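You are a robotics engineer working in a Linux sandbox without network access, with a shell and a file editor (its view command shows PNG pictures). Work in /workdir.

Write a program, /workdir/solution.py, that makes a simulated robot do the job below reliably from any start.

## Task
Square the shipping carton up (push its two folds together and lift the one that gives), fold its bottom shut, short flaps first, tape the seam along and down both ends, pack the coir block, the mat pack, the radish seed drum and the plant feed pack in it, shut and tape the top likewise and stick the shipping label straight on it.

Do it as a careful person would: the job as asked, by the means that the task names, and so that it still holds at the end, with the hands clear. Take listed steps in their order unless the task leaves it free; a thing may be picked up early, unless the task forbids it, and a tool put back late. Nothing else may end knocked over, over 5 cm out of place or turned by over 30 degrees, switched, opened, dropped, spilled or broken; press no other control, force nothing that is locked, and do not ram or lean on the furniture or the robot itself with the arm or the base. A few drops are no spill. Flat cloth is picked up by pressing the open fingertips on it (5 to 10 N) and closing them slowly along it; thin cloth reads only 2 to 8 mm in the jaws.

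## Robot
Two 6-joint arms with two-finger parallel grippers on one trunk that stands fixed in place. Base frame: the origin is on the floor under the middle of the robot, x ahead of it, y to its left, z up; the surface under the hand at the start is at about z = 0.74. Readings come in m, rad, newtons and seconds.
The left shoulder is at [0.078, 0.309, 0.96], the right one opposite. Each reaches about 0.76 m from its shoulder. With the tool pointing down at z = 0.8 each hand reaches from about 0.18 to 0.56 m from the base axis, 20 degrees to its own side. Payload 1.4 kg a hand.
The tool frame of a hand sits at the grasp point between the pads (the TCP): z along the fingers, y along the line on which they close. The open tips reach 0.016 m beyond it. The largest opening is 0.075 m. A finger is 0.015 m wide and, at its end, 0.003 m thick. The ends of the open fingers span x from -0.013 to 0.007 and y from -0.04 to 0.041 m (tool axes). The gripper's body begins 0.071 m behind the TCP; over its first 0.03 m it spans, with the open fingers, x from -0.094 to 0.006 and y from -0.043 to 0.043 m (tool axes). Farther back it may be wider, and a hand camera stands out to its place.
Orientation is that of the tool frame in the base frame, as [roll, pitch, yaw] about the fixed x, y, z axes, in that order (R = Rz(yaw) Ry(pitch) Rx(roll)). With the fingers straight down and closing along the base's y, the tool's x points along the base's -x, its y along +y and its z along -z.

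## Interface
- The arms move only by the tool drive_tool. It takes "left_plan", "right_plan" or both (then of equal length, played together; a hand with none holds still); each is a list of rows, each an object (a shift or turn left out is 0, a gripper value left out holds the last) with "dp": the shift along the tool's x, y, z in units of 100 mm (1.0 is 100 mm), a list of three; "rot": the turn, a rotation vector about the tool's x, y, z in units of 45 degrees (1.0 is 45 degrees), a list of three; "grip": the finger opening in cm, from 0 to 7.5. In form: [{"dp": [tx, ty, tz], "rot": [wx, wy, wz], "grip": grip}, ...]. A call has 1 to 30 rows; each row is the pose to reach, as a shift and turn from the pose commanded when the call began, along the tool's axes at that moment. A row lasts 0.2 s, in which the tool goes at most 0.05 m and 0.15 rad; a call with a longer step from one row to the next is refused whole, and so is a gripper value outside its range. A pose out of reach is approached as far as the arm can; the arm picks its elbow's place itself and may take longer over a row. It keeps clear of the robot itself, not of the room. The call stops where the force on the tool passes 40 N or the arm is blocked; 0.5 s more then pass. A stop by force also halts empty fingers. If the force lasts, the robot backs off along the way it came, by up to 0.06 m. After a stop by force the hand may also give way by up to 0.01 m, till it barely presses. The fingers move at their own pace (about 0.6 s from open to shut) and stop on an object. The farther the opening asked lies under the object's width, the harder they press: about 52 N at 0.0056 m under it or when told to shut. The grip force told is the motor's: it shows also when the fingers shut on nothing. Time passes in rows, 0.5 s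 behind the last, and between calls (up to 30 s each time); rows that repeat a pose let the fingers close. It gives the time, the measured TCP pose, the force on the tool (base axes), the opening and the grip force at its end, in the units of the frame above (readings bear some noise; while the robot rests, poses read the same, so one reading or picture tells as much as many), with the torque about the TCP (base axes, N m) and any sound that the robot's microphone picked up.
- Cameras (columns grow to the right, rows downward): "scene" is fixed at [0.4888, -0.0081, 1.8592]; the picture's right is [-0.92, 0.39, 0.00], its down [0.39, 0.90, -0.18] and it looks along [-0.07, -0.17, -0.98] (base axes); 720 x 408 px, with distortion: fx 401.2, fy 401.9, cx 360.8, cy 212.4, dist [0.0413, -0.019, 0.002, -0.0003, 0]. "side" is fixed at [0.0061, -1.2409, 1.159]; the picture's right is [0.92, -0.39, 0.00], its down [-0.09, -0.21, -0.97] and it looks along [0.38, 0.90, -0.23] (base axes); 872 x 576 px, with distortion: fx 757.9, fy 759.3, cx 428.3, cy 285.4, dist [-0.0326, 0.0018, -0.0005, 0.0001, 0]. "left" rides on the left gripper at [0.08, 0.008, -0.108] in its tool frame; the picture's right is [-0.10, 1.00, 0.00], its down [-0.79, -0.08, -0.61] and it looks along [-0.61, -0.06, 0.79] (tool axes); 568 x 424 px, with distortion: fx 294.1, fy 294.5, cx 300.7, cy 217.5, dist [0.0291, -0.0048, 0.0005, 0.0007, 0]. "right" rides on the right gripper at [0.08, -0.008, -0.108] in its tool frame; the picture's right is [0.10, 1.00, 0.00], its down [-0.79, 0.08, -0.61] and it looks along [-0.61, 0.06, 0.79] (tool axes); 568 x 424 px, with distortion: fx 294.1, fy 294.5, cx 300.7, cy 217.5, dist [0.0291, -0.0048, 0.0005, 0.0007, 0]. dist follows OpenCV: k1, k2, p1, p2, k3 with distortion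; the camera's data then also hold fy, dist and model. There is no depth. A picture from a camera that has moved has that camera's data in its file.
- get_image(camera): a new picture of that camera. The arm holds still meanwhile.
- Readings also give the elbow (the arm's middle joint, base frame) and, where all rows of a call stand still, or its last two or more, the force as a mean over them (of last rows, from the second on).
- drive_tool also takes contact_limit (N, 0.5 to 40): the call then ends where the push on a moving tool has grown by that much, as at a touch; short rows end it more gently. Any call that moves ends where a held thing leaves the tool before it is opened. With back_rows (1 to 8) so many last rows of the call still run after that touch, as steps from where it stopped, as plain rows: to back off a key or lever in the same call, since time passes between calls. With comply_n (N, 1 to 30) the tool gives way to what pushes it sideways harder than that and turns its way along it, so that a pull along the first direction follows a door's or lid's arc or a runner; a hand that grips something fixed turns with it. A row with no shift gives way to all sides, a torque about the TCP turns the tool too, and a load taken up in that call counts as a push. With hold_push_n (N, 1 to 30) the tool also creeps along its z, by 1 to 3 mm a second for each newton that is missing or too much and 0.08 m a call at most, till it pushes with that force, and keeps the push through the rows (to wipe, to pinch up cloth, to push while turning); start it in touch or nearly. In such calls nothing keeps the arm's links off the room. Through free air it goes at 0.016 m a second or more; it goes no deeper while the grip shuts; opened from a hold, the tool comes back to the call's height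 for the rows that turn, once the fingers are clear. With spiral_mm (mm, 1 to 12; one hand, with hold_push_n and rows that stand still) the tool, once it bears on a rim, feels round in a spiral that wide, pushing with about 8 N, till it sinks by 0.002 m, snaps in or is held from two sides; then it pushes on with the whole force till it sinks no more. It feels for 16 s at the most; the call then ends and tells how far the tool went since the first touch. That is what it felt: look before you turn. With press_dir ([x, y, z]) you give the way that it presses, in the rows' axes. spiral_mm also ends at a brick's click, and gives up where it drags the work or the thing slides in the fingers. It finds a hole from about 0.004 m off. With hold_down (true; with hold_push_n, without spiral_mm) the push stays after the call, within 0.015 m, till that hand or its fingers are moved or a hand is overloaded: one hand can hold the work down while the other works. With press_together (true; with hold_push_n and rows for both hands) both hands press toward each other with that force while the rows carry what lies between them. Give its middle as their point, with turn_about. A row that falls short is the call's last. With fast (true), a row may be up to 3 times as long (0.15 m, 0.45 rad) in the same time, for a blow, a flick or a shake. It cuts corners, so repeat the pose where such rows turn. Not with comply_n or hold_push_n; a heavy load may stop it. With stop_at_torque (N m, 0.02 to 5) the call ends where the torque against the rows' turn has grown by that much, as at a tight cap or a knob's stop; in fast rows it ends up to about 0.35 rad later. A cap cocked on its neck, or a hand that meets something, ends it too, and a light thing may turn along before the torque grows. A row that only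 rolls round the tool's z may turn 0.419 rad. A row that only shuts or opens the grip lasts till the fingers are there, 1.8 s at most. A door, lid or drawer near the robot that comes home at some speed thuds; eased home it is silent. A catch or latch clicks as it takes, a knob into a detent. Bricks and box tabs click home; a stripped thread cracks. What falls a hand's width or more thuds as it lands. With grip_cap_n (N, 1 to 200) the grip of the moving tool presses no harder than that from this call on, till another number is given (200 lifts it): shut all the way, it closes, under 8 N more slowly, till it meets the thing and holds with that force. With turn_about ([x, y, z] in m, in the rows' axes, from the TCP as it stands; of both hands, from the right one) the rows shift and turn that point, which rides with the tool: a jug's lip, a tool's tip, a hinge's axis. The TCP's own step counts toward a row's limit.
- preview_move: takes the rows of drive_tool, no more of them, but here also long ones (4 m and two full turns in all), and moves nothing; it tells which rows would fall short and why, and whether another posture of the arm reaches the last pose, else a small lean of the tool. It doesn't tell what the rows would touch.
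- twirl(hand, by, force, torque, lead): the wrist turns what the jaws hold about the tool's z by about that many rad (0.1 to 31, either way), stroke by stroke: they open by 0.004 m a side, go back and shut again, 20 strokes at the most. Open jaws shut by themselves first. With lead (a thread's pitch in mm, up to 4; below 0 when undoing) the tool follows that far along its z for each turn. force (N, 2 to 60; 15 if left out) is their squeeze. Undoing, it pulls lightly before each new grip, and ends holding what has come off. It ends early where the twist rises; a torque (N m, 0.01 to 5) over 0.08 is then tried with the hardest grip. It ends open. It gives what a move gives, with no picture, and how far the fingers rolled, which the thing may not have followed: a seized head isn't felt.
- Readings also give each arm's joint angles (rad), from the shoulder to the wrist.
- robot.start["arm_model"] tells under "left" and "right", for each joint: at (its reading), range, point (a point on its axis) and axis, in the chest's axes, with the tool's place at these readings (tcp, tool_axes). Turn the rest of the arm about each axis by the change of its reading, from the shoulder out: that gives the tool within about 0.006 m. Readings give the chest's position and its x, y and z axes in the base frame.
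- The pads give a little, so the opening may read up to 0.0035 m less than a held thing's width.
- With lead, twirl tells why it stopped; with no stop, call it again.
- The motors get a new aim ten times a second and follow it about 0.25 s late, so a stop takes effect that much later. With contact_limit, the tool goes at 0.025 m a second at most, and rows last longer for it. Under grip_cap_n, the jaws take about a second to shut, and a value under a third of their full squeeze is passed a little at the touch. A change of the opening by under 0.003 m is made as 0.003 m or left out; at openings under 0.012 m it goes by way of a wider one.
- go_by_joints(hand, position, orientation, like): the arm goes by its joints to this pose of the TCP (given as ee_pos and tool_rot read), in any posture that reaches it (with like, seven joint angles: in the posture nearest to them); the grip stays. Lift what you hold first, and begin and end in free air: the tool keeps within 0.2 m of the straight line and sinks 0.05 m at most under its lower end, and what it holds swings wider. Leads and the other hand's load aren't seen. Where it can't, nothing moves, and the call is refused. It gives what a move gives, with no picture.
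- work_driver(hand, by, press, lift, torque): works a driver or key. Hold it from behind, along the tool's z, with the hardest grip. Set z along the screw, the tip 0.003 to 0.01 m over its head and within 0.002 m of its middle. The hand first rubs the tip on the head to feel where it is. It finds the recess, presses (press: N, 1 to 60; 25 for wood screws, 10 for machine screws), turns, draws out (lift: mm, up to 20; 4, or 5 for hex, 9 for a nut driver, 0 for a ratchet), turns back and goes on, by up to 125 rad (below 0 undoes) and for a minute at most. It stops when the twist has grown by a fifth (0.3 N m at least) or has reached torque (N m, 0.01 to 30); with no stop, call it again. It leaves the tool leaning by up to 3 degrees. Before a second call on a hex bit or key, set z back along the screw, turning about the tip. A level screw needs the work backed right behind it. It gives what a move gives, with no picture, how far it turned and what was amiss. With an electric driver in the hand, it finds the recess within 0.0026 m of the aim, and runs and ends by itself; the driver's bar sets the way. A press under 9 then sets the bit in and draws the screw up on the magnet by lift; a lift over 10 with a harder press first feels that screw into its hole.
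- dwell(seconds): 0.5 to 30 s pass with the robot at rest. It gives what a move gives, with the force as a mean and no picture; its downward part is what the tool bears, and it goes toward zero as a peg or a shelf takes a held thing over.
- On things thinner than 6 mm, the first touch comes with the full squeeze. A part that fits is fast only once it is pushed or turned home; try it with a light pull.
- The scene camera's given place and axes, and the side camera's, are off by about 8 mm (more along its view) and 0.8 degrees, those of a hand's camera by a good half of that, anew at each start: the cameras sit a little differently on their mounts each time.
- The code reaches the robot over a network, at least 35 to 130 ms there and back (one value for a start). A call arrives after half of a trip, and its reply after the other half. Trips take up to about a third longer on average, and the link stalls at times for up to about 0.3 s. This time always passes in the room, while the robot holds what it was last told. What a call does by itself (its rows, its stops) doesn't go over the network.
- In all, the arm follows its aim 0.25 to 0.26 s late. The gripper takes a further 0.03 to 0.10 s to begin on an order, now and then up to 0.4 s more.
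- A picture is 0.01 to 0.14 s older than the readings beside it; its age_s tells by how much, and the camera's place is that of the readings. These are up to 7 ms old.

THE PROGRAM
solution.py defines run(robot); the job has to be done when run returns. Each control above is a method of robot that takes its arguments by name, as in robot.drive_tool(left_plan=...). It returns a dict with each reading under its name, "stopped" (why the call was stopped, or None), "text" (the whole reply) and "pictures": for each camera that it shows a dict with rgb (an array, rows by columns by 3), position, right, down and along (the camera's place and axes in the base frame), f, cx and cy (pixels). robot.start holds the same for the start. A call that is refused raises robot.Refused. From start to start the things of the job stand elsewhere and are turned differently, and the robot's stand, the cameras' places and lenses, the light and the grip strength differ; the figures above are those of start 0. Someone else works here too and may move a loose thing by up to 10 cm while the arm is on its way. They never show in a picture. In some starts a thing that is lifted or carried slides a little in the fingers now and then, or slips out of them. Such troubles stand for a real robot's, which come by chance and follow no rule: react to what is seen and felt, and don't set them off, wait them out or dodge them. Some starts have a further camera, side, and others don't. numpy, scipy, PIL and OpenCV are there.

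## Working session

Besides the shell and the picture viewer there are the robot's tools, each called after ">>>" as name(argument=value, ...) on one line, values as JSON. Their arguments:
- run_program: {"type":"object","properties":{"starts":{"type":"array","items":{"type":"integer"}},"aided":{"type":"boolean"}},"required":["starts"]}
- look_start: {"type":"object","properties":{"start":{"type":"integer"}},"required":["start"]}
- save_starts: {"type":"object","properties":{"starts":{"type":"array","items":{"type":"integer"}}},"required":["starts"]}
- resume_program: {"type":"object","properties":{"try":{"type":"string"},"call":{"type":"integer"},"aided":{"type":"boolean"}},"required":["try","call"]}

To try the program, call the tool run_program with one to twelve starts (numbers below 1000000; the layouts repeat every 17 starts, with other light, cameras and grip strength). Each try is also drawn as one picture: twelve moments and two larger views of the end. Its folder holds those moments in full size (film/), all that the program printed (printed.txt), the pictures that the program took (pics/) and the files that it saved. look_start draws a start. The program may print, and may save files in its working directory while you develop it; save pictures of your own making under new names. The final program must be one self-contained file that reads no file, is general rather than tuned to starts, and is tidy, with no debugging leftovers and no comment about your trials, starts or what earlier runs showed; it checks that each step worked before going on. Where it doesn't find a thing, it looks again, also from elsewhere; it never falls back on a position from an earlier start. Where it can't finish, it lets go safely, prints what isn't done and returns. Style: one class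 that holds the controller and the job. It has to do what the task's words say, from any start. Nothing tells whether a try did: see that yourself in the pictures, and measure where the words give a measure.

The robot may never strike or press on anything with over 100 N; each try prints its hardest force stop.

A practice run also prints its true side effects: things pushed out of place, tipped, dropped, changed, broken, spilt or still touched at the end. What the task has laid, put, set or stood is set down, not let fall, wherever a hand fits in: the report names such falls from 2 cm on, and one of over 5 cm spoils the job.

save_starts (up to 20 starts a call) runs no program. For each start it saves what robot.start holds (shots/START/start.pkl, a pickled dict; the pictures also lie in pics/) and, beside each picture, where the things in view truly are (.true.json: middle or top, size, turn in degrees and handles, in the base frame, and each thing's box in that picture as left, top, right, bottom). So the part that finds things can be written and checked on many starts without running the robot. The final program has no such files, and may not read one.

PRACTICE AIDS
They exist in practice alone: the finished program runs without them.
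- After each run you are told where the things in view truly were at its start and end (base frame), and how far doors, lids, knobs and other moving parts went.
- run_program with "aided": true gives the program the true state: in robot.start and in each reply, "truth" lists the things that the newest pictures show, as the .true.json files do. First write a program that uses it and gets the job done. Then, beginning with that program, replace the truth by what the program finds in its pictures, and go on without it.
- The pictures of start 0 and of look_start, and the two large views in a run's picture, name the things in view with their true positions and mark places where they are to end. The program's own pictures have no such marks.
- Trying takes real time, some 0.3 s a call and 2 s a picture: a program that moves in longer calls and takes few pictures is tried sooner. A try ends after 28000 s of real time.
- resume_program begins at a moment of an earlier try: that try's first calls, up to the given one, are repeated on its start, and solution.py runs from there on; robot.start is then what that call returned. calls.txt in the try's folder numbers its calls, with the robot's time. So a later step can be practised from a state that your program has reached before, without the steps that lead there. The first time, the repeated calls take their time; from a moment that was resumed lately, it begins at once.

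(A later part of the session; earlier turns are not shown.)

```bash
cd /workdir && python3 - <<'E'
from ed import *
put('label_plans','''
    def label_plans(self, place):
        """Grasps that serve both at the feeder and on the carton. The fingers come from above or along their own line."""
        feeder, (bend, back) = self.things["feeder"], grid(range(20, 66, 5), (0.015, 0))
        for hand, azimuth, flip in product(SIDE, range(-70, 71, 10), (0, 180)):
            cost = ((bend - 35) / 25) ** 2 + (azimuth / 60) ** 2 - back / 0.03
            p, R = self.peel_poses(feeder.p + feeder.R @ vec(-0.026, 0, FEEDER[2]), feeder.R, bend, azimuth, flip)
            above = p[:, 0] + np.where(back[:, None], 0.035 * Z - back[:, None] * feeder.R[:, 0], -0.04 * R[:, 0, :, 2])
            with suppress(Trouble):
                take = self.rate(hand, np.hstack([above[:, None], p]), np.hstack([R[:, :1], R]), 0.055, cost, ("feeder",), ("arm",))[0]
                put = self.rate(hand, *self.peel_poses(place, self.lid().R, bend, azimuth, flip), 0.02, cost, ("carton",), ("arm",))[0]
                yield Record(cost=take.cost + put.cost, hand=hand, place=place, take=take.ways, put=put.ways,
                             opening=min(0.04 / sin(bend[take.index]), 0.065) if back[take.index] else 0.025 + 0.026 * sin(bend[take.index]))
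''')
E
cat > a.py <<'E'
from off import *
import off
s=mark('088_start10',850); s.__class__=Dev
for n in [-1,0,1,2,3,4,5,6,7,8,9,10,11,12,13,14,15,16,23,28,32,35]:
    if n>=0:
        f=full(n).things['feeder']; s.things['feeder']=changed(f,p=vec(*f.p[:2],s.table_z)); s.things['leaflet']=full(n).things['leaflet']; s.things.pop('gun',0)
    f=s.things['feeder']
    P=sorted(s.label_plans(s.lid().at(0,0.02,CARD/2)),key=lambda p:p.cost)
    print(n,mm(f.p[:2]),round(heading(f.R[:,0])),[(p.hand[0],round(p.cost,1).item(),round(p.opening*1000),round(heading(p.take[0].R[:,2])-heading(f.R[:,0])),'ax' if abs(p.take[0].p[2]-p.take[1].p[2]-0.035)>1e-6 else 'up') for p in P[:3]])
E
python3 a.py 2>&1 | head -30
```

```text
-1 292,397 5 [('l', 7.0, 42, -48, 'ax'), ('l', 10.2, 36, -32, 'ax'), ('l', 13.6, 44, 0, 'up')]
0 561,138 9 [('r', 0.3, 65, 0, 'up'), ('r', 1.1, 62, 13, 'up'), ('l', 1.3, 52, -42, 'up')]
1 430,380 14 [('l', 0.4, 52, 0, 'up'), ('l', 0.6, 49, -17, 'up'), ('l', 0.9, 52, -15, 'up')]
2 432,364 10 [('l', 0.5, 52, 0, 'up'), ('l', 0.6, 49, -17, 'up'), ('l', 0.9, 52, -15, 'up')]
3 409,322 -11 [('l', 0.5, 65, -12, 'up'), ('l', 0.9, 52, 0, 'up'), ('l', 1.1, 46, 0, 'up')]
4 593,216 5 [('l', -0.1, 65, 0, 'up'), ('l', -0.0, 65, -12, 'up'), ('l', 0.3, 65, -24, 'up')]
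5 443,312 -2 [('l', 0.5, 52, 0, 'up'), ('l', 0.6, 52, -15, 'up'), ('l', 0.7, 57, -14, 'up')]
6 509,243 9 [('l', -0.1, 65, 0, 'up'), ('l', -0.0, 65, -12, 'up'), ('l', 0.4, 62, -25, 'up')]
7 355,336 2 [('l', 1.5, 46, -19, 'up'), ('l', 1.7, 44, -23, 'up'), ('l', 1.8, 44, 0, 'up')]
8 145,569 67 [('l', 2.6, 46, -36, 'up'), ('l', 3.2, 44, -23, 'up'), ('l', 3.3, 57, -50, 'up')]
9 411,534 9 [('l', 0.5, 65, -12, 'up'), ('l', 0.6, 65, 0, 'up'), ('l', 1.2, 62, -25, 'up')]
10 287,399 6 [('l', 7.3, 40, -46, 'ax'), ('l', 11.2, 36, -32, 'ax'), ('l', 14.4, 44, -23, 'up')]
11 701,138 14 [('l', 0.0, 62, -13, 'up'), ('l', 0.3, 65, -24, 'up'), ('l', 1.0, 65, -35, 'up')]
12 434,300 1 [('l', 0.5, 49, 0, 'up'), ('l', 0.7, 49, -17, 'up'), ('l', 0.9, 52, -15, 'up')]
13 430,301 -12 [('l', 0.5, 65, -12, 'up'), ('l', 0.6, 49, 0, 'up'), ('l', 0.9, 57, 0, 'up')]
14 430,367 -11 [('l', 0.5, 65, -12, 'up'), ('l', 0.6, 65, 0, 'up'), ('l', 1.2, 62, -25, 'up')]
15 346,473 -15 [('l', 0.5, 65, -12, 'up'), ('l', 0.8, 57, 0, 'up'), ('l', 1.3, 62, -25, 'up')]
16 514,332 -1 [('l', -0.1, 62, 0, 'up'), ('l', 0.0, 62, -13, 'up'), ('l', 0.4, 65, -24, 'up')]
23 393,324 9 [('l', 0.9, 46, 0, 'up'), ('l', 1.2, 46, -19, 'up'), ('r', 1.2, 65, 35, 'up')]
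28 574,297 14 [('l', -0.1, 65, 0, 'up'), ('l', -0.0, 65, -12, 'up'), ('l', 0.3, 65, -24, 'up')]
32 570,71 -60 [('l', 0.5, 65, -12, 'up'), ('l', 0.6, 65, 0, 'up'), ('l', 1.3, 65, -23, 'up')]
35 565,-22 -33 [('l', 3.8, 57, -50, 'up'), ('l', 4.0, 65, -44, 'up'), ('l', 4.8, 65, -54, 'up')]
```

```bash
cd /workdir && ./mk - st.py
```

```text
(no output)
```

>>> resume_program(try="088_start10", call=830, aided=true)

```text
start 10: the program ran to its end; ended at 1775 s after 173 calls; force stops 0; side effects: none; picture: runs/090_start10/film.png
truly, at the start (base frame, m): shipping carton middle [0.454, 0.058, 0.748], turned -65.0 degrees; coir block middle [0.481, 0.422, 0.762], turned -159.0 degrees; shipping carton inside top [0.414, 0.039, 0.825], turned -65.0 degrees; mat pack middle [0.27, 0.23, 0.76], turned -87.0 degrees; radish seed drum middle [0.658, 0.109, 0.768], turned 174.0 degrees; plant feed pack middle [0.705, -0.201, 0.767], turned -135.0 degrees; shipping label middle [0.261, 0.397, 0.821], turned -84.0 degrees; shipping carton left bottom flap middle [0.364, 0.049, 0.755], turned to 0.0 degrees (shut 90.0, open 0.0); shipping carton left wall middle [0.441, 0.085, 0.755], turned to 2.0 degrees (shut 90.0, open 0.0); label feeder middle [0.287, 0.399, 0.784], turned -84.0 degrees; shipping carton front bottom flap middle [0.373, 0.02, 0.748], turned to 0.0 degrees (shut 90.0, open 0.0); shipping carton left top flap middle [0.518, 0.121, 0.755], turned to 0.0 degrees (shut 90.0, open 0.0); green tape gun middle [0.56, -0.379, 0.775], turned -4.0 degrees; shipping carton front top flap middle [0.535, 0.095, 0.748], turned to 0.0 degrees (shut 90.0, open 0.0); shipping carton right bottom flap middle [0.453, -0.141, 0.751], turned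 to -0.0 degrees (shut 90.0, open 0.0); shipping carton back bottom flap middle [0.437, -0.116, 0.757], turned to 0.0 degrees (shut 90.0, open 0.0)
truly, at the end (base frame, m): shipping carton middle [0.387, -0.103, 0.799], turned 156.0 degrees; shipping label middle [0.261, 0.397, 0.821], turned -84.0 degrees; shipping carton front top flap middle [0.403, -0.068, 0.849], turned to 90.3 degrees (shut 90.0, open 0.0); shipping carton right top flap middle [0.355, -0.004, 0.845], turned to 90.5 degrees (shut 90.0, open 0.0); shipping carton back top flap middle [0.433, 0.003, 0.849], turned to 90.3 degrees (shut 90.0, open 0.0); shipping carton right wall middle [0.32, 0.011, 0.799], turned to 89.7 degrees (shut 90.0, open 0.0); shipping carton back wall middle [0.449, 0.038, 0.799], turned to 90.3 degrees (shut 90.0, open 0.0); shipping carton left top flap middle [0.481, -0.06, 0.845], turned to 90.3 degrees (shut 90.0, open 0.0); shipping carton front bottom flap middle [0.403, -0.068, 0.748], turned to 90.0 degrees (shut 90.0, open 0.0); shipping carton left wall middle [0.516, -0.075, 0.799], turned to 89.7 degrees (shut 90.0, open 0.0); label feeder middle [0.287, 0.399, 0.784], turned -84.0 degrees; green tape gun middle [0.558, -0.378, 0.775], turned -3.0 degrees
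truly, parts that move: shipping carton left bottom flap turns from 90 (shut) to 0 (open) degrees: 0 at the start, 0 to 0 on the way, 0 at the end; shipping carton left wall turns from 90 (shut) to 0 (open) degrees: 2 at the start, 2 to 89.7 on the way, 89.7 at the end; shipping carton front bottom flap turns from 90 (shut) to 0 (open) degrees: 0 at the start, 0 to 90 on the way, 90 at the end; shipping carton left top flap turns from 90 (shut) to 0 (open) degrees: 0 at the start, 0 to 90.3 on the way, 90.3 at the end; shipping carton front top flap turns from 90 (shut) to 0 (open) degrees: 0 at the start, 0 to 90.3 on the way, 90.3 at the end; shipping carton right bottom flap turns from 90 (shut) to 0 (open) degrees: -0 at the start, -0 to -0 on the way, -0 at the end; shipping carton back bottom flap turns from 90 (shut) to 0 (open) degrees: 0 at the start, 0 to 0 on the way, 0 at the end; shipping carton right top flap turns from 90 (shut) to 0 (open) degrees: 90.5 at the start, 90.5 to 90.5 on the way, 90.5 at the end
While sticking the label on: a move was cut short: left hand out of reach, approached as far as the arm can.
While sticking the label on: a move was cut short: left hand out of reach, approached as far as the arm can.
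While sticking the label on: a move was cut short: left hand out of reach, approached as far as the arm can.
While sticking the label on: a move was cut short: left hand out of reach, approached as far as the arm can.
While sticking the label on: a move was cut short: left hand out of reach, approached as far as the arm can.
While sticking the label on: a move was cut short: left hand out of reach, approached as far as the arm can.
While sticking the label on: a move was cut short: left hand out of reach, approached as far as the arm can.
```

```bash
cd /workdir && head -12 runs/090_start10/log.txt | cut -c1-190;  grep -E "out of reach.*row|   label|NEAR" -B1 runs/090_start10/log.txt | grep -v "^--\|^>>" | cut -c1-190 | sed -n 5,14p
```

```text
>> sticking the label on
   label left 6.979 9.941 0.203 0.003 0.031 0.042 {'r': 'l lay_label:1979', 'g': 'l lay_label:1977', 'a': 'l set_grip:764'}
 831 1513s R 133,-561,1026 e1,2,4 r0 F3,-3,4 g0
 832 1517s L 186,439,849 e0,-4,-2 r1 F1,1,3 g42
   confirm None
   spot feed 0.98/1.0 err 3,-3,2 -1
 836 1520s L 199,430,842 e0,0,0 r0 F-2,2,3 g42
    ! left hand out of reach, approached as far as the arm can : row 4 (row 4: the arm would meet the robot's body; short by 0.007 m and 0.0 rad)
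TROUBLE a move was cut short: left hand out of reach, approached as far as the arm can stick_label:1965 lay_label:1974 move:684 play:2229 play:708 send:2225 send:733
 837 1522s L 199,430,841 e0,0,0 r0 F-1,2,3 g42 R 131,-559,1028 e0,2,3 r0 F1,-1,-2 g0
 838 1522s L 199,430,841 e0,0,0 r0 F-2,1,2 g42
 839 1523s L 199,429,841 e0,0,0 r0 F-2,1,0 g42
    ! left hand out of reach, approached as far as the arm can : row 1 (row 1: the arm would meet the robot's body; short by 0.01 m and 0.0 rad)
 847 1532s L 199,429,841 e0,0,0 r0 F-1,3,1 g42
    ! left hand out of reach, approached as far as the arm can : row 1 (row 1: the arm would meet the robot's body; short by 0.02 m and 0.087 rad)
   label left 10.503 17.576 0.226 -0.003 0.033 0.036 {'r': 'r lay_label:1987', 'g': 'l lay_label:1974', 'a': 'l set_grip:764'}
 867 1565s L 188,433,846 e0,0,0 r0 F2,0,2 g32
    ! left hand out of reach, approached as far as the arm can : row 15 (row 15: the arm would meet the robot's body; short by 0.009 m and 0.087 rad)
   label left 10.503 17.576 0.225 -0.003 0.033 0.036 {'r': 'r lay_label:1987', 'g': 'l lay_label:1974', 'a': 'l set_grip:764'}
 887 1599s L 198,422,856 e0,0,0 r0 F1,1,3 g31
    ! left hand out of reach, approached as far as the arm can : row 14 (row 14: the arm would meet the robot's body; short by 0.011 m and 0.07 rad)
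   label left 13.594 26.617 0.146 -0.009 0.032 0.044 {'r': 'l lay_label:1990', 'g': 'l lay_label:1974', 'a': 'l set_grip:764'}
```

```bash
cd /workdir && cat > a.py <<'E'
from off import *
import off
s=mark('088_start10',850); s.__class__=Dev
f=s.things['feeder']; h='left'
def body(p,R,g):
    q=true_inverse(p,R,h,s.arms[h].error)[0]; e=s.arms[h].error; s.arms[h].error=0*e; b=s.balls(h,q,g); s.arms[h].error=e
    d=box_distance(b[...,5:,:3],ROBOT_BODY[0])-b[...,5:,3]; k=d.argmin(); return round(d.min()*1000),int(k-len(d)),mm(b[5+k])
for az,fl,b,p,g in [(-40,180,35,(232,400,864),60),(-30,180,65,(200,403,871),44),(-30,180,65,(211,404,856),44),(-30,180,65,(208,402,869),44),(0,180,65,(211,392,854),44),(0,180,65,(203,386,864),44),(-40,180,35,(225,409,868),57),(-40,180,40,(199,430,842),42),(-30,180,25,(188,433,846),32),(-30,180,25,(198,422,856),32)]:
    P,R=s.peel_poses(f.p+f.R@vec(-0.026,0,FEEDER[2]),f.R,b,az,fl); print(az,fl,b,mm(P[0,0]),p,body(vec(*p)/1000,R[0,0],g/1000),body(vec(*p)/1000,R[0,0],.075))
E
python3 a.py 2>&1 | head -50
```

```text
-40 180 35 212,420,831 (232, 400, 864) (6, -12, '165,439,858,13') (4, -9, '178,422,845,9')
-30 180 65 216,412,836 (200, 403, 871) (-1, -3, '168,409,871,6') (-9, -3, '154,407,865,6')
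-30 180 65 216,412,836 (211, 404, 856) (-3, -9, '168,423,872,9') (-8, -9, '154,421,866,9')
-30 180 65 216,412,836 (208, 402, 869) (6, -3, '177,408,869,6') (-9, -3, '162,406,863,6')
0 180 65 218,388,836 (211, 392, 854) (-1, -9, '168,394,875,9') (-8, -9, '154,392,869,9')
0 180 65 218,388,836 (203, 386, 864) (-3, -2, '168,416,865,6') (-12, -3, '159,385,859,6')
-40 180 35 212,420,831 (225, 409, 868) (7, -9, '177,431,856,9') (3, -9, '171,431,849,9')
-40 180 40 212,420,832 (199, 430, 842) (12, -3, '170,437,831,6') (12, -3, '159,436,819,6')
-30 180 25 211,412,829 (188, 433, 846) (12, -3, '164,438,834,6') (15, -3, '154,437,815,6')
-30 180 25 211,412,829 (198, 422, 856) (6, -3, '174,427,844,6') (1, -3, '164,426,825,6')
```

```bash
cd /workdir && python3 - <<'E'
from ed import *
sub("vec(0.12, 0.42, 0.02)","vec(0.12, 0.433, 0.02)")
E
cat > a.py <<'E'
from off import *
import off
s=mark('088_start10',850); s.__class__=Dev; f0=s.things['feeder']
for d,t in [((0,0),0),((0,.035),0),((0.012,.033),0),((0.02,.03),0),((0.03,0),0),((0.015,0),-7),((0,.02),-15),((0,.03),-10)]:
    f=s.things['feeder']=changed(f0,p=f0.p+f0.R@vec(*d,0),R=rot(Z,t)@f0.R)
    P=sorted(s.label_plans(s.lid().at(0,0.02,CARD/2)),key=lambda p:p.cost)
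    r=s.rehearse(Packer.lay_label,P[0],0)
    print(d,t,[(p.hand[0],round(p.cost,1).item(),round(p.opening*1000),round(heading(p.take[0].R[:,2])-heading(f.R[:,0])),'ax' if abs(p.take[0].p[2]-p.take[1].p[2]-0.035)>1e-6 else 'up') for p in P[:3]],round(r.gap,3),round(r.room,2))
print(s.inside_table(f0.p))
E
python3 a.py 2>&1 | head -30
```

```text
(0, 0) 0 [('l', 10.9, 38, -44, 'ax'), ('l', 13.5, 38, -34, 'ax'), ('l', 13.6, 44, 0, 'up')] -0.0 0.17
(0, 0.035) 0 [('l', 4.3, 40, -35, 'ax'), ('l', 5.4, 42, -48, 'ax'), ('l', 6.9, 40, -24, 'ax')] 0.002 0.22
(0.012, 0.033) 0 [('l', 3.9, 40, -35, 'ax'), ('l', 4.4, 42, -48, 'ax'), ('l', 5.8, 38, -23, 'ax')] 0.002 0.22
(0.02, 0.03) 0 [('l', 3.6, 40, -35, 'ax'), ('l', 4.1, 42, -48, 'ax'), ('l', 6.2, 40, -24, 'ax')] 0.002 0.22
(0.03, 0) 0 [('l', 5.0, 40, -46, 'ax'), ('l', 6.3, 44, 0, 'up'), ('l', 6.5, 44, -23, 'up')] 0.002 0.27
(0.015, 0) -7 [('l', 5.2, 40, -46, 'ax'), ('l', 5.8, 40, -35, 'ax'), ('l', 10.2, 44, -41, 'up')] 0.002 0.12
(0, 0.02) -15 [('l', 2.3, 40, -24, 'ax'), ('l', 3.9, 62, -37, 'up'), ('l', 4.9, 40, -12, 'ax')] 0.002 0.22
(0, 0.03) -10 [('l', 2.5, 40, -24, 'ax'), ('l', 3.5, 42, -37, 'ax'), ('l', 5.4, 40, -12, 'ax')] 0.002 0.22
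0.09329722673395424
```

```bash
cd /workdir && grep -n "def leaning" -A8 src/*.py; grep -n "def by_tip" -A5 src/*.py;  grep -n "def lift_off" -A8 src/*.py; grep -n "def nearer_hand" -A4 src/*.py; grep -n "def hunt" -A32 src/50_find.py; grep -n "def spot" -A26 src/50_find.py
```

```text
src/00_geometry.py:115:def leaning(way, tilt, roll):
src/00_geometry.py-116-    """Tool axes with the fingers tilted from straight down toward a heading; roll is the heading of the gripper's back."""
src/00_geometry.py-117-    return rot(Z, way) @ rot(Y, -np.asarray(tilt)) @ rot(Z, roll - way) @ DOWN
src/00_geometry.py-118-
src/00_geometry.py-119-
src/00_geometry.py-120-def by_tip(point, R, grip=None, push=ZERO):
src/00_geometry.py-121-    return Way(point - R @ TIP, R, grip, push)
src/00_geometry.py-122-
src/00_geometry.py-123-
src/00_geometry.py:120:def by_tip(point, R, grip=None, push=ZERO):
src/00_geometry.py-121-    return Way(point - R @ TIP, R, grip, push)
src/00_geometry.py-122-
src/00_geometry.py-123-
src/00_geometry.py-124-def arm_foot(hand):
src/00_geometry.py-125-    return vec(0.06, 0.3 * SIDE[hand], 0.96)
src/70_tape.py:153:    def lift_off(self, hand, height=0.03):
src/70_tape.py-154-        aim = self.aim(hand)
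src/70_tape.py-155-        self.move(0.06, **{hand: [Way(aim.p, aim.R), Way(aim.p + height * Z, aim.R)]})
src/70_tape.py-156-
src/70_tape.py-157-    def tape_seam(self):
src/70_tape.py-158-        """Lays a strip up the far wall, along the seam and down the near wall, and cuts it by leaning the gun back.
src/70_tape.py-159-
src/70_tape.py-160-        Tells whether the strip was heard to unroll without tearing on the way.
src/70_tape.py-161-        """
src/50_find.py:54:    def nearer_hand(point):
src/50_find.py-55-        return "left" if point[1] > 0 else "right"
src/50_find.py-56-
src/50_find.py-57-    def survey(self):
src/50_find.py-58-        """Finds everything on the table, and calibrates arms and cameras on the flat carton."""
32:    def hunt(self, name):
33-        """Looks for a thing from above, and with the hands' cameras at whatever is like it and all over the table."""
34-        self.stow(*SIDE)
35-        views, seen = [self.look("scene")], []
36-        guess = self.things[name].p if name in self.things else vec(0.4, {"gun": -0.5, "feeder": 0.4}.get(name, 0), self.table_z)
37-        unseen = sorted((vec(*arm_foot(hand)[:2], self.table_z) + far * rot(Z, side * azimuth)[:, 0] for (hand, side), (far, azimuth)
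38-                         in product(SIDE.items(), ((0.4, -40), (0.6, -20), (0.3, 0), (0.55, 15), (0.42, 40), (0.38, 70)))),
39-                        key=lambda point: -norm(point - guess)) + [guess]
40-        while unseen:
41-            found = self.spot(name, views if self.mounts["scene"].any() else views[-1:])
42-            checked = any(norm(found.p - point) < 0.1 for point in seen)
43-            if found.sure and (checked or name not in GOODS):
44-                return
45-            seen.append(found.p if seen and found.score > 0.55 and not checked else unseen.pop())
46-            hand = self.nearer_hand(seen[-1])
47-            with suppress(Trouble):
48-                self.stow(OTHER[hand])
49-                self.aim_camera(hand, seen[-1], seen[-1] - arm_foot(hand) - 0.5 * Z, 0.38)
50-                views.append(self.look(hand))
51-        raise Trouble(f"the {name} is nowhere to be seen")
52-
53-    @staticmethod
54-    def nearer_hand(point):
55-        return "left" if point[1] > 0 else "right"
56-
57-    def survey(self):
58-        """Finds everything on the table, and calibrates arms and cameras on the flat carton."""
59-        self.stow(*SIDE)
60-        views = [self.first_view, self.look("scene")]
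61-        for name in LOOKS:
62-            self.spot(name, views)
63-        if "carton" not in self.things:
64-            self.hunt("carton")
4:    def spot(self, name, views, reach=None, leeway=0.0):
5-        """Looks for a thing in pictures, anywhere or within reach of where it last was. Gives the best match and notes it, if it is sure."""
6-        known = self.things.get(name)
7-        others = [box for other, thing in (self.things | self.packed).items() if name not in (other, "carton") for box in solid(thing)]
8-        views = [changed(view, nearness=nearness(view, others)) for view in views]
9-
10-        def allowed(p):
11-            on_table = self.inside_table(p) > -0.02 if self.table and name not in ("table", "leaflet") else p[:, 0] > 0
12-            return on_table & (norm(p - known.p) < reach) if reach else on_table
13-
14-        def match(size, looks, doubt=0.0):
15-            best = search(views, looks, self.table_z + {"gun": 0.029, "carton": 0.006}.get(name, 0),
16-                          allowed, range(-60, 61, 8) if name in ("table", "leaflet") else range(0, 360, 15))
17-            return changed(best, kind=name, size=size, score=best.score - doubt, angle=2, flaps={})
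18-
19-        tipped = fallen_looks(name) if name in GOODS and name in self.fallen else []
20-        found = max([match(GOODS.get(name), LOOKS[name])] + [match(*way, 0.1) for way in tipped], key=lambda best: best.score)
21-        found.sure = found.score > SURE[name] and found.seen > (0.2 if name in ("table", "leaflet") else 0.7)
22-        log('   spot', self.tell_spot(name, found, found.sure))
23-        if found.sure and name == "table":
24-            self.table = found
25-        elif found.sure and not (leeway and norm(found.p - known.p) < leeway):
26-            self.things[name] = found
27-        return found
28-
29:    def spot_best(self, name, *sets, **options):
30-        return any(self.spot(name, views, **options).sure for views in sets)
31-
32-    def hunt(self, name):
33-        """Looks for a thing from above, and with the hands' cameras at whatever is like it and all over the table."""
34-        self.stow(*SIDE)
35-        views, seen = [self.look("scene")], []
36-        guess = self.things[name].p if name in self.things else vec(0.4, {"gun": -0.5, "feeder": 0.4}.get(name, 0), self.table_z)
37-        unseen = sorted((vec(*arm_foot(hand)[:2], self.table_z) + far * rot(Z, side * azimuth)[:, 0] for (hand, side), (far, azimuth)
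38-                         in product(SIDE.items(), ((0.4, -40), (0.6, -20), (0.3, 0), (0.55, 15), (0.42, 40), (0.38, 70)))),
39-                        key=lambda point: -norm(point - guess)) + [guess]
40-        while unseen:
41-            found = self.spot(name, views if self.mounts["scene"].any() else views[-1:])
42-            checked = any(norm(found.p - point) < 0.1 for point in seen)
43-            if found.sure and (checked or name not in GOODS):
44-                return
45-            seen.append(found.p if seen and found.score > 0.55 and not checked else unseen.pop())
46-            hand = self.nearer_hand(seen[-1])
47-            with suppress(Trouble):
48-                self.stow(OTHER[hand])
49-                self.aim_camera(hand, seen[-1], seen[-1] - arm_foot(hand) - 0.5 * Z, 0.38)
50-                views.append(self.look(hand))
51-        raise Trouble(f"the {name} is nowhere to be seen")
52-
53-    @staticmethod
54-    def nearer_hand(point):
55-        return "left" if point[1] > 0 else "right"
```

```bash
cd /workdir && python3 - <<'E'
from ed import *
sub("yield Record(cost=take.cost + put.cost, hand=hand,","yield Record(cost=take.cost + put.cost, gap=take.gap, hand=hand,")
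sub('''    def stick_label(self):
        plans = sorted(self.label_plans(self.lid().at(0, 0.02, CARD / 2)), key=lambda plan: plan.cost)
''','''    def nudge_feeder(self):
        """Pushes the feeder a little outward, by the straight edges of the open fingers, to make room for the hand."""
        feeder = self.things["feeder"]
        hand, out = self.nearer_hand(feeder.p), feeder.R[:, 1] * np.sign(feeder.R[:, 1] @ feeder.p)
        ways = [by_tip(feeder.p + (along - 0.067) * out + height * Z, leaning(heading(out), 10, heading(-out)), 0.075)
                for along, height in ((-0.02, 0.1), (-0.015, 0.025), (0.035, 0.025), (0.015, 0.025), (0.01, 0.1))]
        self.stow(OTHER[hand])
        self.travel(**{hand: ways[0]})
        self.confirm("feeder", hand)
        self.nudged, self.missed = True, "feeder"
        self.move(0.04, **{hand: ways[1:]})

    def stick_label(self):
        plans = sorted(self.label_plans(self.lid().at(0, 0.02, CARD / 2)), key=lambda plan: plan.cost)
        if not self.nudged and not any(plan.gap > 0.003 for plan in plans):
            return self.nudge_feeder()
''')
sub('plans[self.tries["sticking the label on"] // 2:][:8]','plans[self.tries["sticking the label on"] // 3:][:8]')
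sub('''self.heard, self.tape_force = "", 7.5''','''self.heard, self.tape_force, self.nudged = "", 7.5, False''')
E
echo "NEW={'nudged':False}" > new.py; ./mk - st.py new.py
```

```text
(no output)
```

>>> resume_program(try="088_start10", call=830, aided=true)

```text
start 10: the program ran to its end; ended at 1765 s after 161 calls; force stops 0; side effects: none; picture: runs/091_start10/film.png
truly, at the start (base frame, m): shipping carton middle [0.454, 0.058, 0.748], turned -65.0 degrees; coir block middle [0.481, 0.422, 0.762], turned -159.0 degrees; shipping carton inside top [0.414, 0.039, 0.825], turned -65.0 degrees; mat pack middle [0.27, 0.23, 0.76], turned -87.0 degrees; radish seed drum middle [0.658, 0.109, 0.768], turned 174.0 degrees; plant feed pack middle [0.705, -0.201, 0.767], turned -135.0 degrees; shipping label middle [0.261, 0.397, 0.821], turned -84.0 degrees; shipping carton left bottom flap middle [0.364, 0.049, 0.755], turned to 0.0 degrees (shut 90.0, open 0.0); shipping carton left wall middle [0.441, 0.085, 0.755], turned to 2.0 degrees (shut 90.0, open 0.0); label feeder middle [0.287, 0.399, 0.784], turned -84.0 degrees; shipping carton front bottom flap middle [0.373, 0.02, 0.748], turned to 0.0 degrees (shut 90.0, open 0.0); shipping carton left top flap middle [0.518, 0.121, 0.755], turned to 0.0 degrees (shut 90.0, open 0.0); green tape gun middle [0.56, -0.379, 0.775], turned -4.0 degrees; shipping carton front top flap middle [0.535, 0.095, 0.748], turned to 0.0 degrees (shut 90.0, open 0.0); shipping carton right bottom flap middle [0.453, -0.141, 0.751], turned to -0.0 degrees (shut 90.0, open 0.0); shipping carton back bottom flap middle [0.437, -0.116, 0.757], turned to 0.0 degrees (shut 90.0, open 0.0)
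truly, at the end (base frame, m): shipping carton middle [0.387, -0.103, 0.799], turned 156.0 degrees; shipping label middle [0.261, 0.397, 0.821], turned -84.0 degrees; shipping carton right top flap middle [0.355, -0.004, 0.845], turned to 90.5 degrees (shut 90.0, open 0.0); shipping carton back top flap middle [0.433, 0.003, 0.849], turned to 90.3 degrees (shut 90.0, open 0.0); shipping carton front top flap middle [0.403, -0.068, 0.849], turned to 90.3 degrees (shut 90.0, open 0.0); shipping carton right wall middle [0.32, 0.011, 0.799], turned to 89.7 degrees (shut 90.0, open 0.0); shipping carton back wall middle [0.449, 0.038, 0.799], turned to 90.3 degrees (shut 90.0, open 0.0); shipping carton left top flap middle [0.481, -0.06, 0.845], turned to 90.3 degrees (shut 90.0, open 0.0); shipping carton front bottom flap middle [0.403, -0.068, 0.748], turned to 90.0 degrees (shut 90.0, open 0.0); shipping carton left wall middle [0.516, -0.075, 0.799], turned to 89.7 degrees (shut 90.0, open 0.0); label feeder middle [0.287, 0.399, 0.784], turned -84.0 degrees; green tape gun middle [0.558, -0.378, 0.775], turned -3.0 degrees
truly, parts that move: shipping carton left bottom flap turns from 90 (shut) to 0 (open) degrees: 0 at the start, 0 to 0 on the way, 0 at the end; shipping carton left wall turns from 90 (shut) to 0 (open) degrees: 2 at the start, 2 to 89.7 on the way, 89.7 at the end; shipping carton front bottom flap turns from 90 (shut) to 0 (open) degrees: 0 at the start, 0 to 90 on the way, 90 at the end; shipping carton left top flap turns from 90 (shut) to 0 (open) degrees: 0 at the start, 0 to 90.3 on the way, 90.3 at the end; shipping carton front top flap turns from 90 (shut) to 0 (open) degrees: 0 at the start, 0 to 90.3 on the way, 90.3 at the end;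 shipping carton right bottom flap turns from 90 (shut) to 0 (open) degrees: -0 at the start, -0 to -0 on the way, -0 at the end; shipping carton back bottom flap turns from 90 (shut) to 0 (open) degrees: 0 at the start, 0 to 0 on the way, 0 at the end; shipping carton right top flap turns from 90 (shut) to 0 (open) degrees: 90.5 at the start, 90.5 to 90.5 on the way, 90.5 at the end
While sticking the label on: the feeder is not where it was.
While sticking the label on: a move was cut short: left hand out of reach, approached as far as the arm can.
While sticking the label on: a move was cut short: left hand out of reach, approached as far as the arm can.
While sticking the label on: a move was cut short: left hand out of reach, approached as far as the arm can.
While sticking the label on: a move was cut short: left hand out of reach, approached as far as the arm can.
While sticking the label on: a move was cut short: left hand out of reach, approached as far as the arm can.
```

```bash
cd /workdir && grep -v "spot gun\| R " runs/091_start10/log.txt | head -26 | cut -c1-190; python3 - <<'E'
from off import *
F=sorted(glob.glob('runs/091_start10/pics/*.png')); print([os.path.basename(f) for f in F[:12]])
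mont([cv2.imread(f)[...,::-1] for f in F[:2]],2,600)
E
```

```text
>> sticking the label on
 832 1515s L 296,311,858 e-3,1,-1 r1 F5,-2,-1 g73
   confirm None
   spot feed 0.63/0.5 NO err 6,3,2 -2
TROUBLE the feeder is not where it was stick_label:1976 nudge_feeder:1969 confirm:1272
 837 1519s L 297,312,858 e0,0,0 r0 F5,-3,0 g73
 838 1521s L 297,312,898 e-1,0,0 r0 F0,-1,-4 g73
 843 1531s L 317,393,1024 e-3,0,1 r0 F0,-2,-4 g73
 844 1534s L 342,126,969 e-3,1,-2 r1 F-6,1,-2 g0
   carton 0.87/455 at 418,-30,802 y156 w89 90,90,90,90 90,90,90,90 err 0,3,3 max 3
   check label 0 0 0
 851 1545s L 130,562,1021 e-2,-2,0 r0 F3,4,3 g0
   spot feed 1.01/1.0 err 4,-3,2 -0
== 854 sticking the label on
>> sticking the label on
 855 1555s L 295,309,856 e-5,-1,-3 r1 F-1,2,2 g73
   confirm None
   spot feed 0.62/0.5 NO err 2,1,2 0
 859 1563s L 296,335,856 e-1,-5,-3 r1 F1,0,-5 g73
 860 1567s L 342,126,968 e-2,1,-3 r1 F-7,1,-3 g0
   carton 0.87/457 at 418,-30,802 y156 w90 90,90,90,90 90,90,90,90 err 0,2,3 max 3
   check label 0.37865916 [0.023, 0.019, 0.002] -88.021
 867 1578s L 132,561,1024 e0,-2,3 r1 F3,5,4 g0
   spot feed 1.01/1.0 err 4,-3,2 -0
== 870 sticking the label on
>> sticking the label on
['1001_right.png', '1002_scene.png', '1003_side.png', '1007_left.png', '1008_scene.png', '1023_left.png', '1025_right.png', '1026_scene.png', '1027_side.png', '1031_left.png', '1032_scene.png', '1047_left.png']
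```

View /workdir/v/a.png

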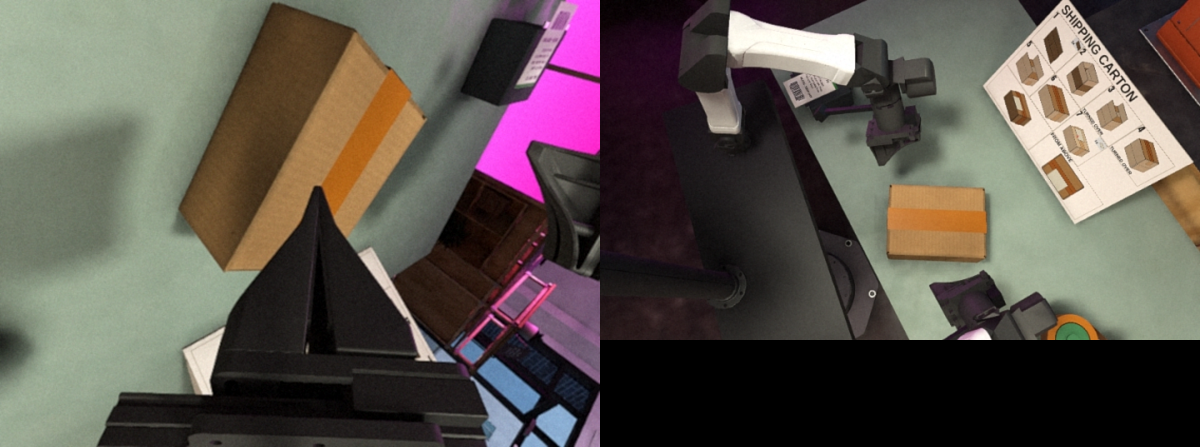

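```bash
cd /workdir && python3 - <<'E'
from ed import *
put('nudge_feeder','''
    def nudge_feeder(self):
        """Pushes the feeder a little outward, by the straight edges of the open fingers, to make room for the hand."""
        self.hunt("feeder")
        feeder = self.things["feeder"]
        hand, out = self.nearer_hand(feeder.p), feeder.R[:, 1] * np.sign(feeder.R[:, 1] @ feeder.p)
        above, beside, touch = (by_tip(feeder.p - away * out + height * Z, leaning(heading(out), 10, heading(-out)), 0.075)
                                for away, height in ((0.087, 0.1), (0.082, 0.025), (0.067, 0.025)))
        self.travel(**{hand: above})
        self.move(0.05, **{hand: [beside, touch]})
        self.nudged, self.missed = True, "feeder"
        for force in np.arange(0, 26, 1.3):
            self.move(0.03, **{hand: touch._replace(p=touch.p + 0.03 * out, push=force * out)})
            if (self.pose(hand).p - touch.p) @ out > 0.036:
                break
        self.move(0.05, **{hand: [touch, above]})
''')
E
echo "STOP='XX'" > stop.py; cat >> stop.py <<'E'
class Dry(Dev):
    def mark(s,name):
        super().mark(name)
        if s.tries["sticking the label on"]>=3 and not s.label: raise SystemError('stop')
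E
./mk - st.py new.py stop.py
```

```text
(no output)
```

>>> resume_program(try="088_start10", call=830, aided=true)

```text
start 10: the program ran to its end; ended at 1648 s after 64 calls; force stops 0; side effects: none; picture: runs/092_start10/film.png
truly, at the start (base frame, m): shipping carton middle [0.454, 0.058, 0.748], turned -65.0 degrees; coir block middle [0.481, 0.422, 0.762], turned -159.0 degrees; shipping carton inside top [0.414, 0.039, 0.825], turned -65.0 degrees; mat pack middle [0.27, 0.23, 0.76], turned -87.0 degrees; radish seed drum middle [0.658, 0.109, 0.768], turned 174.0 degrees; plant feed pack middle [0.705, -0.201, 0.767], turned -135.0 degrees; shipping label middle [0.261, 0.397, 0.821], turned -84.0 degrees; shipping carton left bottom flap middle [0.364, 0.049, 0.755], turned to 0.0 degrees (shut 90.0, open 0.0); shipping carton left wall middle [0.441, 0.085, 0.755], turned to 2.0 degrees (shut 90.0, open 0.0); label feeder middle [0.287, 0.399, 0.784], turned -84.0 degrees; shipping carton front bottom flap middle [0.373, 0.02, 0.748], turned to 0.0 degrees (shut 90.0, open 0.0); shipping carton left top flap middle [0.518, 0.121, 0.755], turned to 0.0 degrees (shut 90.0, open 0.0); green tape gun middle [0.56, -0.379, 0.775], turned -4.0 degrees; shipping carton front top flap middle [0.535, 0.095, 0.748], turned to 0.0 degrees (shut 90.0, open 0.0); shipping carton right bottom flap middle [0.453, -0.141, 0.751], turned to -0.0 degrees (shut 90.0, open 0.0); shipping carton back bottom flap middle [0.437, -0.116, 0.757], turned to 0.0 degrees (shut 90.0, open 0.0)
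truly, at the end (base frame, m): shipping carton middle [0.387, -0.102, 0.799], turned 156.0 degrees; shipping label middle [0.413, -0.005, 0.851], turned -115.0 degrees; label feeder middle [0.284, 0.437, 0.784], turned -85.0 degrees
truly, parts that move: shipping carton left bottom flap turns from 90 (shut) to 0 (open) degrees: 0 at the start, 0 to 0 on the way, 0 at the end; shipping carton left wall turns from 90 (shut) to 0 (open) degrees: 2 at the start, 2 to 89.7 on the way, 89.7 at the end; shipping carton front bottom flap turns from 90 (shut) to 0 (open) degrees: 0 at the start, 0 to 90 on the way, 90 at the end; shipping carton left top flap turns from 90 (shut) to 0 (open) degrees: 0 at the start, 0 to 90.3 on the way, 90 at the end; shipping carton front top flap turns from 90 (shut) to 0 (open) degrees: 0 at the start, 0 to 90.3 on the way, 90.3 at the end; shipping carton right bottom flap turns from 90 (shut) to 0 (open) degrees: -0 at the start, -0 to -0 on the way, -0 at the end; shipping carton back bottom flap turns from 90 (shut) to 0 (open) degrees: 0 at the start, 0 to 0 on the way, 0 at the end; shipping carton right top flap turns from 90 (shut) to 0 (open) degrees: 90.5 at the start, 90 to 90.5 on the way, 90 at the end
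```

```bash
cd /workdir && grep -v "spot gun\| R " runs/092_start10/log.txt | head -32 | cut -c1-150; grep "check label" runs/092_start10/log.txt; python3 - <<'E'
from ed import *
sub("@ out > 0.036:","@ out > 0.033:")
E
```

```text
>> sticking the label on
 831 1512s L 131,562,1024 e-1,-1,3 r0 F2,4,4 g0
   spot feed 1.01/1.0 err 4,-3,2 -1
 834 1522s L 296,311,856 e-4,1,-3 r1 F1,1,3 g73
 835 1524s L 295,331,785 e-3,1,1 r0 F5,-3,-3 g73
 836 1526s L 304,336,778 e9,-24,-6 r7 F6,-10,-2 g73
 837 1528s L 303,336,778 e8,-24,-6 r7 F4,-11,-3 g73
 838 1529s L 303,337,778 e8,-23,-6 r7 F5,-13,-2 g73
 839 1530s L 303,337,778 e8,-23,-6 r7 F5,-12,-2 g73
 840 1532s L 303,337,778 e8,-23,-6 r7 F5,-15,-3 g73
 841 1533s L 303,338,778 e8,-22,-6 r7 F4,-16,-1 g73
 842 1534s L 302,343,780 e8,-17,-4 r6 F5,-14,-2 g73
 843 1535s L 302,345,781 e8,-14,-3 r5 F3,-14,-1 g73
 844 1536s L 302,347,781 e8,-13,-3 r5 F2,-14,-1 g73
 845 1538s L 303,352,782 e8,-8,-2 r4 F5,-15,-2 g73
 846 1539s L 301,361,785 e7,1,1 r2 F4,-14,-3 g73
 847 1540s L 301,361,785 e7,1,1 r2 F4,-16,-2 g73
 848 1541s L 301,361,785 e6,1,1 r2 F5,-16,-2 g73
 849 1543s L 297,372,790 e3,12,6 r4 F4,-14,-2 g73
 850 1546s L 299,309,859 e0,-1,0 r0 F1,2,-5 g73
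 851 1550s L 343,110,964 e-2,0,-2 r1 F-7,4,-3 g0
   carton 0.89/452 at 418,-30,802 y156 w89 90,90,90,90 90,90,90,90 err 0,3,3 max 3
   check label 0 0 0
 858 1561s L 130,560,1021 e-2,-3,0 r0 F2,4,3 g0
   spot feed 1.01/1.0 err 4,-3,2 -0
== 861 sticking the label on
>> sticking the label on
   label left 3.981 7.984 0.222 0.002 0.033 0.04 {'r': 'r lay_label:2005', 'g': 'l lay_label:1995', 'a': 'l set_grip:764'}
 862 1570s L 176,464,849 e-2,-3,-2 r1 F2,-2,2 g39
   confirm None
   spot feed 0.98/1.0 err 4,-3,2 0
 866 1574s L 206,446,829 e-2,-4,-2 r1 F-2,1,3 g39
   check label 0 0 0
   check label 0.9388411 [-0.019, 0.021, 0.002] -0.417
```

```bash
cd /workdir && ./fin && grep -n "log(\|self.pic\|#X\|\.why" solution.py | head; ls runs/088_start8/film
```

```text
  2177  15557 123994 solution.py
350:    red, green, blue = np.moveaxis(np.log(rgb.astype(np.float32) + 8), -1, 0)
420:        view.maps["edges"] = cv2.GaussianBlur(np.log(view.rgb.astype(np.float32) + 20), (0, 0), 0.8)
551:    return np.exp(np.log(np.array(scores) + 0.02).mean(0)), np.mean(shares, 0)
1864:        self.pick(name, best.pinch)
1898:        self.pick(name, best.pinch)
00_0s.png
01_113s.png
02_290s.png
03_540s.png
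04_678s.png
05_877s.png
06_1004s.png
07_1065s.png
08_1142s.png
09_1211s.png
10_1336s.png
11_1442s.png
```

>>> run_program(starts=[101,102])

```text
start 101: the program ran to its end; ended at 1333 s after 745 calls; force stops 0; side effects: none; picture: runs/093_start101/film.png
truly, at the start (base frame, m): shipping carton middle [0.373, 0.052, 0.744], turned -93.0 degrees; coir block middle [0.603, 0.196, 0.759], turned -59.0 degrees; shipping carton inside top [0.329, 0.055, 0.821], turned -93.0 degrees; mat pack middle [0.315, 0.254, 0.757], turned -161.0 degrees; radish seed drum middle [0.562, 0.098, 0.765], turned 90.0 degrees; plant feed pack middle [0.514, -0.251, 0.764], turned 127.0 degrees; shipping label middle [0.488, 0.332, 0.818], turned -91.0 degrees; shipping carton back bottom flap middle [0.277, -0.093, 0.754], turned to 0.0 degrees (shut 90.0, open 0.0); shipping carton back wall middle [0.365, -0.097, 0.754], turned to 178.0 degrees (shut 90.0, open 0.0); shipping carton front bottom flap middle [0.285, 0.057, 0.744], turned to 0.0 degrees (shut 90.0, open 0.0); shipping carton left bottom flap middle [0.29, 0.087, 0.751], turned to 0.0 degrees (shut 90.0, open 0.0); shipping carton left wall middle [0.375, 0.082, 0.751], turned to 2.0 degrees (shut 90.0, open 0.0); shipping carton back top flap middle [0.454, -0.102, 0.754], turned to 0.0 degrees (shut 90.0, open 0.0); label feeder middle [0.514, 0.332, 0.78], turned -91.0 degrees; shipping carton front top flap middle [0.462, 0.048, 0.744], turned to 0.0 degrees (shut 90.0, open 0.0); shipping carton left top flap middle [0.46, 0.078, 0.751], turned to 0.0 degrees (shut 90.0, open 0.0)
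truly, at the end (base frame, m): shipping carton middle [0.386, -0.104, 0.795], turned 156.0 degrees; coir block middle [0.47, -0.09, 0.766], turned 60.0 degrees; shipping carton inside top [0.418, -0.033, 0.75], turned 156.0 degrees; mat pack middle [0.348, -0.022, 0.764], turned -114.0 degrees; radish seed drum middle [0.428, -0.004, 0.768], turned 161.0 degrees; plant feed pack middle [0.403, -0.068, 0.767], turned 137.0 degrees; shipping label middle [0.422, -0.009, 0.848], turned -114.0 degrees
truly, parts that move: shipping carton back bottom flap turns from 90 (shut) to 0 (open) degrees: 0 at the start, -9.3 to 90.3 on the way, 90 at the end; shipping carton back wall turns from 90 (shut) to 0 (open) degrees: 178 at the start, 45 to 178 on the way, 90.4 at the end; shipping carton front bottom flap turns from 90 (shut) to 0 (open) degrees: 0 at the start, -2.7 to 90.4 on the way, 90 at the end; shipping carton left bottom flap turns from 90 (shut) to 0 (open) degrees: 0 at the start, 0 to 143 on the way, 89.7 at the end; shipping carton left wall turns from 90 (shut) to 0 (open) degrees: 2 at the start, 2 to 135 on the way, 89.6 at the end; shipping carton back top flap turns from 90 (shut) to 0 (open) degrees: 0 at the start, -1.4 to 90.4 on the way, 90.3 at the end; shipping carton front top flap turns from 90 (shut) to 0 (open) degrees: 0 at the start, -5.3 to 90.4 on the way, 90.3 at the end; shipping carton left top flap turns from 90 (shut) to 0 (open) degrees: 0 at the start, -1.6 to 140.9 on the way, 90.4 at the end
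The carton is packed, taped and labelled.

start 102: the program ran to its end; ended at 1680 s after 893 calls; force stops 0; side effects: none; picture: runs/093_start102/film.png
truly, at the start (base frame, m): shipping carton middle [0.417, -0.068, 0.737], turned -89.0 degrees; coir block middle [0.435, 0.126, 0.751], turned -72.0 degrees; shipping carton inside top [0.373, -0.069, 0.814], turned -89.0 degrees; mat pack middle [0.63, 0.001, 0.749], turned -98.0 degrees; radish seed drum middle [0.63, -0.273, 0.757], turned -25.0 degrees; plant feed pack middle [0.45, -0.371, 0.756], turned -70.0 degrees; shipping label middle [0.535, 0.134, 0.81], turned -81.0 degrees; shipping carton back bottom flap middle [0.332, -0.22, 0.746], turned to 0.0 degrees (shut 90.0, open 0.0); shipping carton right bottom flap middle [0.337, -0.25, 0.74], turned to -0.0 degrees (shut 90.0, open 0.0); shipping carton back wall middle [0.421, -0.218, 0.746], turned to 178.0 degrees (shut 90.0, open 0.0); shipping carton right wall middle [0.422, -0.248, 0.74], turned to 2.0 degrees (shut 90.0, open 0.0); shipping carton right top flap middle [0.507, -0.246, 0.74], turned to -0.0 degrees (shut 90.0, open 0.0); shipping carton back top flap middle [0.51, -0.216, 0.746], turned to 0.0 degrees (shut 90.0, open 0.0); shipping carton front bottom flap middle [0.328, -0.07, 0.737], turned to 0.0 degrees (shut 90.0, open 0.0); shipping carton left bottom flap middle [0.332, -0.04, 0.744], turned to 0.0 degrees (shut 90.0, open 0.0); shipping carton left wall middle [0.416, -0.038, 0.744], turned to 2.0 degrees (shut 90.0, open 0.0)
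truly, at the end (base frame, m): shipping carton middle [0.457, -0.021, 0.788], turned -29.0 degrees; coir block middle [0.467, -0.142, 0.758], turned 58.0 degrees; shipping carton inside top [0.42, -0.089, 0.743], turned -29.0 degrees; mat pack middle [0.35, -0.076, 0.757], turned -116.0 degrees; radish seed drum middle [0.458, -0.056, 0.763], turned 170.0 degrees; plant feed pack middle [0.405, -0.12, 0.76], turned 60.0 degrees; shipping label middle [0.425, -0.07, 0.84], turned -119.0 degrees
truly, parts that move: shipping carton back bottom flap turns from 90 (shut) to 0 (open) degrees: 0 at the start, -8.1 to 90.3 on the way, 90 at the end; shipping carton right bottom flap turns from 90 (shut) to 0 (open) degrees: -0 at the start, -0 to 146.1 on the way, 89.7 at the end; shipping carton back wall turns from 90 (shut) to 0 (open) degrees: 178 at the start, 45 to 178 on the way, 91.5 at the end; shipping carton right wall turns from 90 (shut) to 0 (open) degrees: 2 at the start, 2 to 135 on the way, 88.5 at the end; shipping carton right top flap turns from 90 (shut) to 0 (open) degrees: -0 at the start, -1.3 to 140.9 on the way, 90 at the end; shipping carton back top flap turns from 90 (shut) to 0 (open) degrees: 0 at the start, -6.2 to 90.4 on the way, 90.3 at the end; shipping carton front bottom flap turns from 90 (shut) to 0 (open) degrees: 0 at the start, -2 to 90.4 on the way, 90 at the end; shipping carton left bottom flap turns from 90 (shut) to 0 (open) degrees: 0 at the start, 0 to 146.4 on the way, 89.7 at the end
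While moving the mat pack aside: the mat pack has moved.
While folding the top's short flaps: a hand has lost its flap.
While sticking the label on: a move was cut short: stopped in row 4 (right hand): the held thing left the tool; the commanded pose is now the measured one.
The carton is packed, taped and labelled.
```

View /workdir/runs/093_start102/film.png

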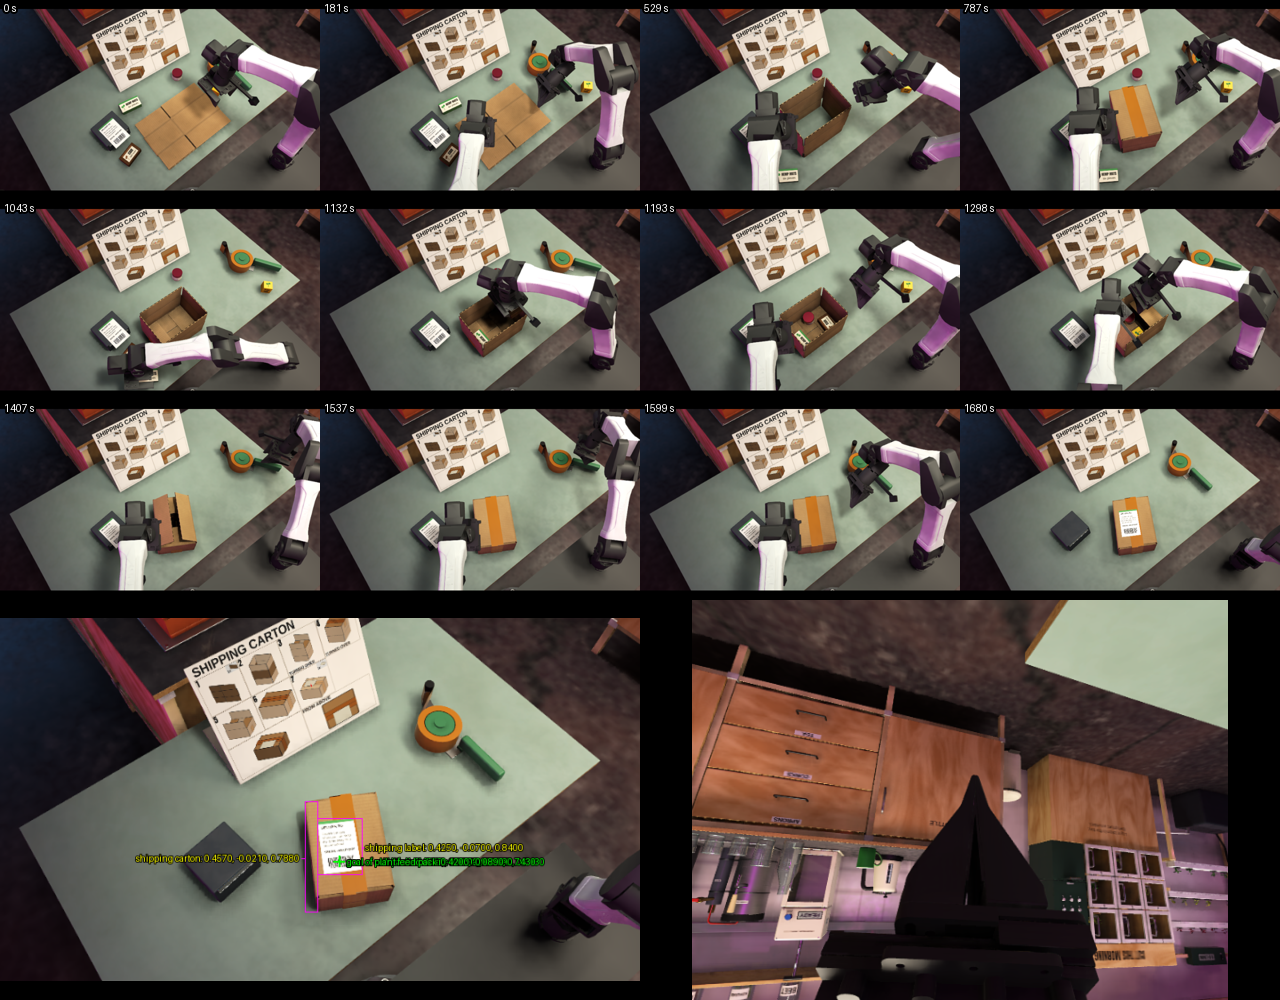

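```bash
cd /workdir && cp solution.py old/final093.py; cp -r src old/src093
```

```text
(no output)
```

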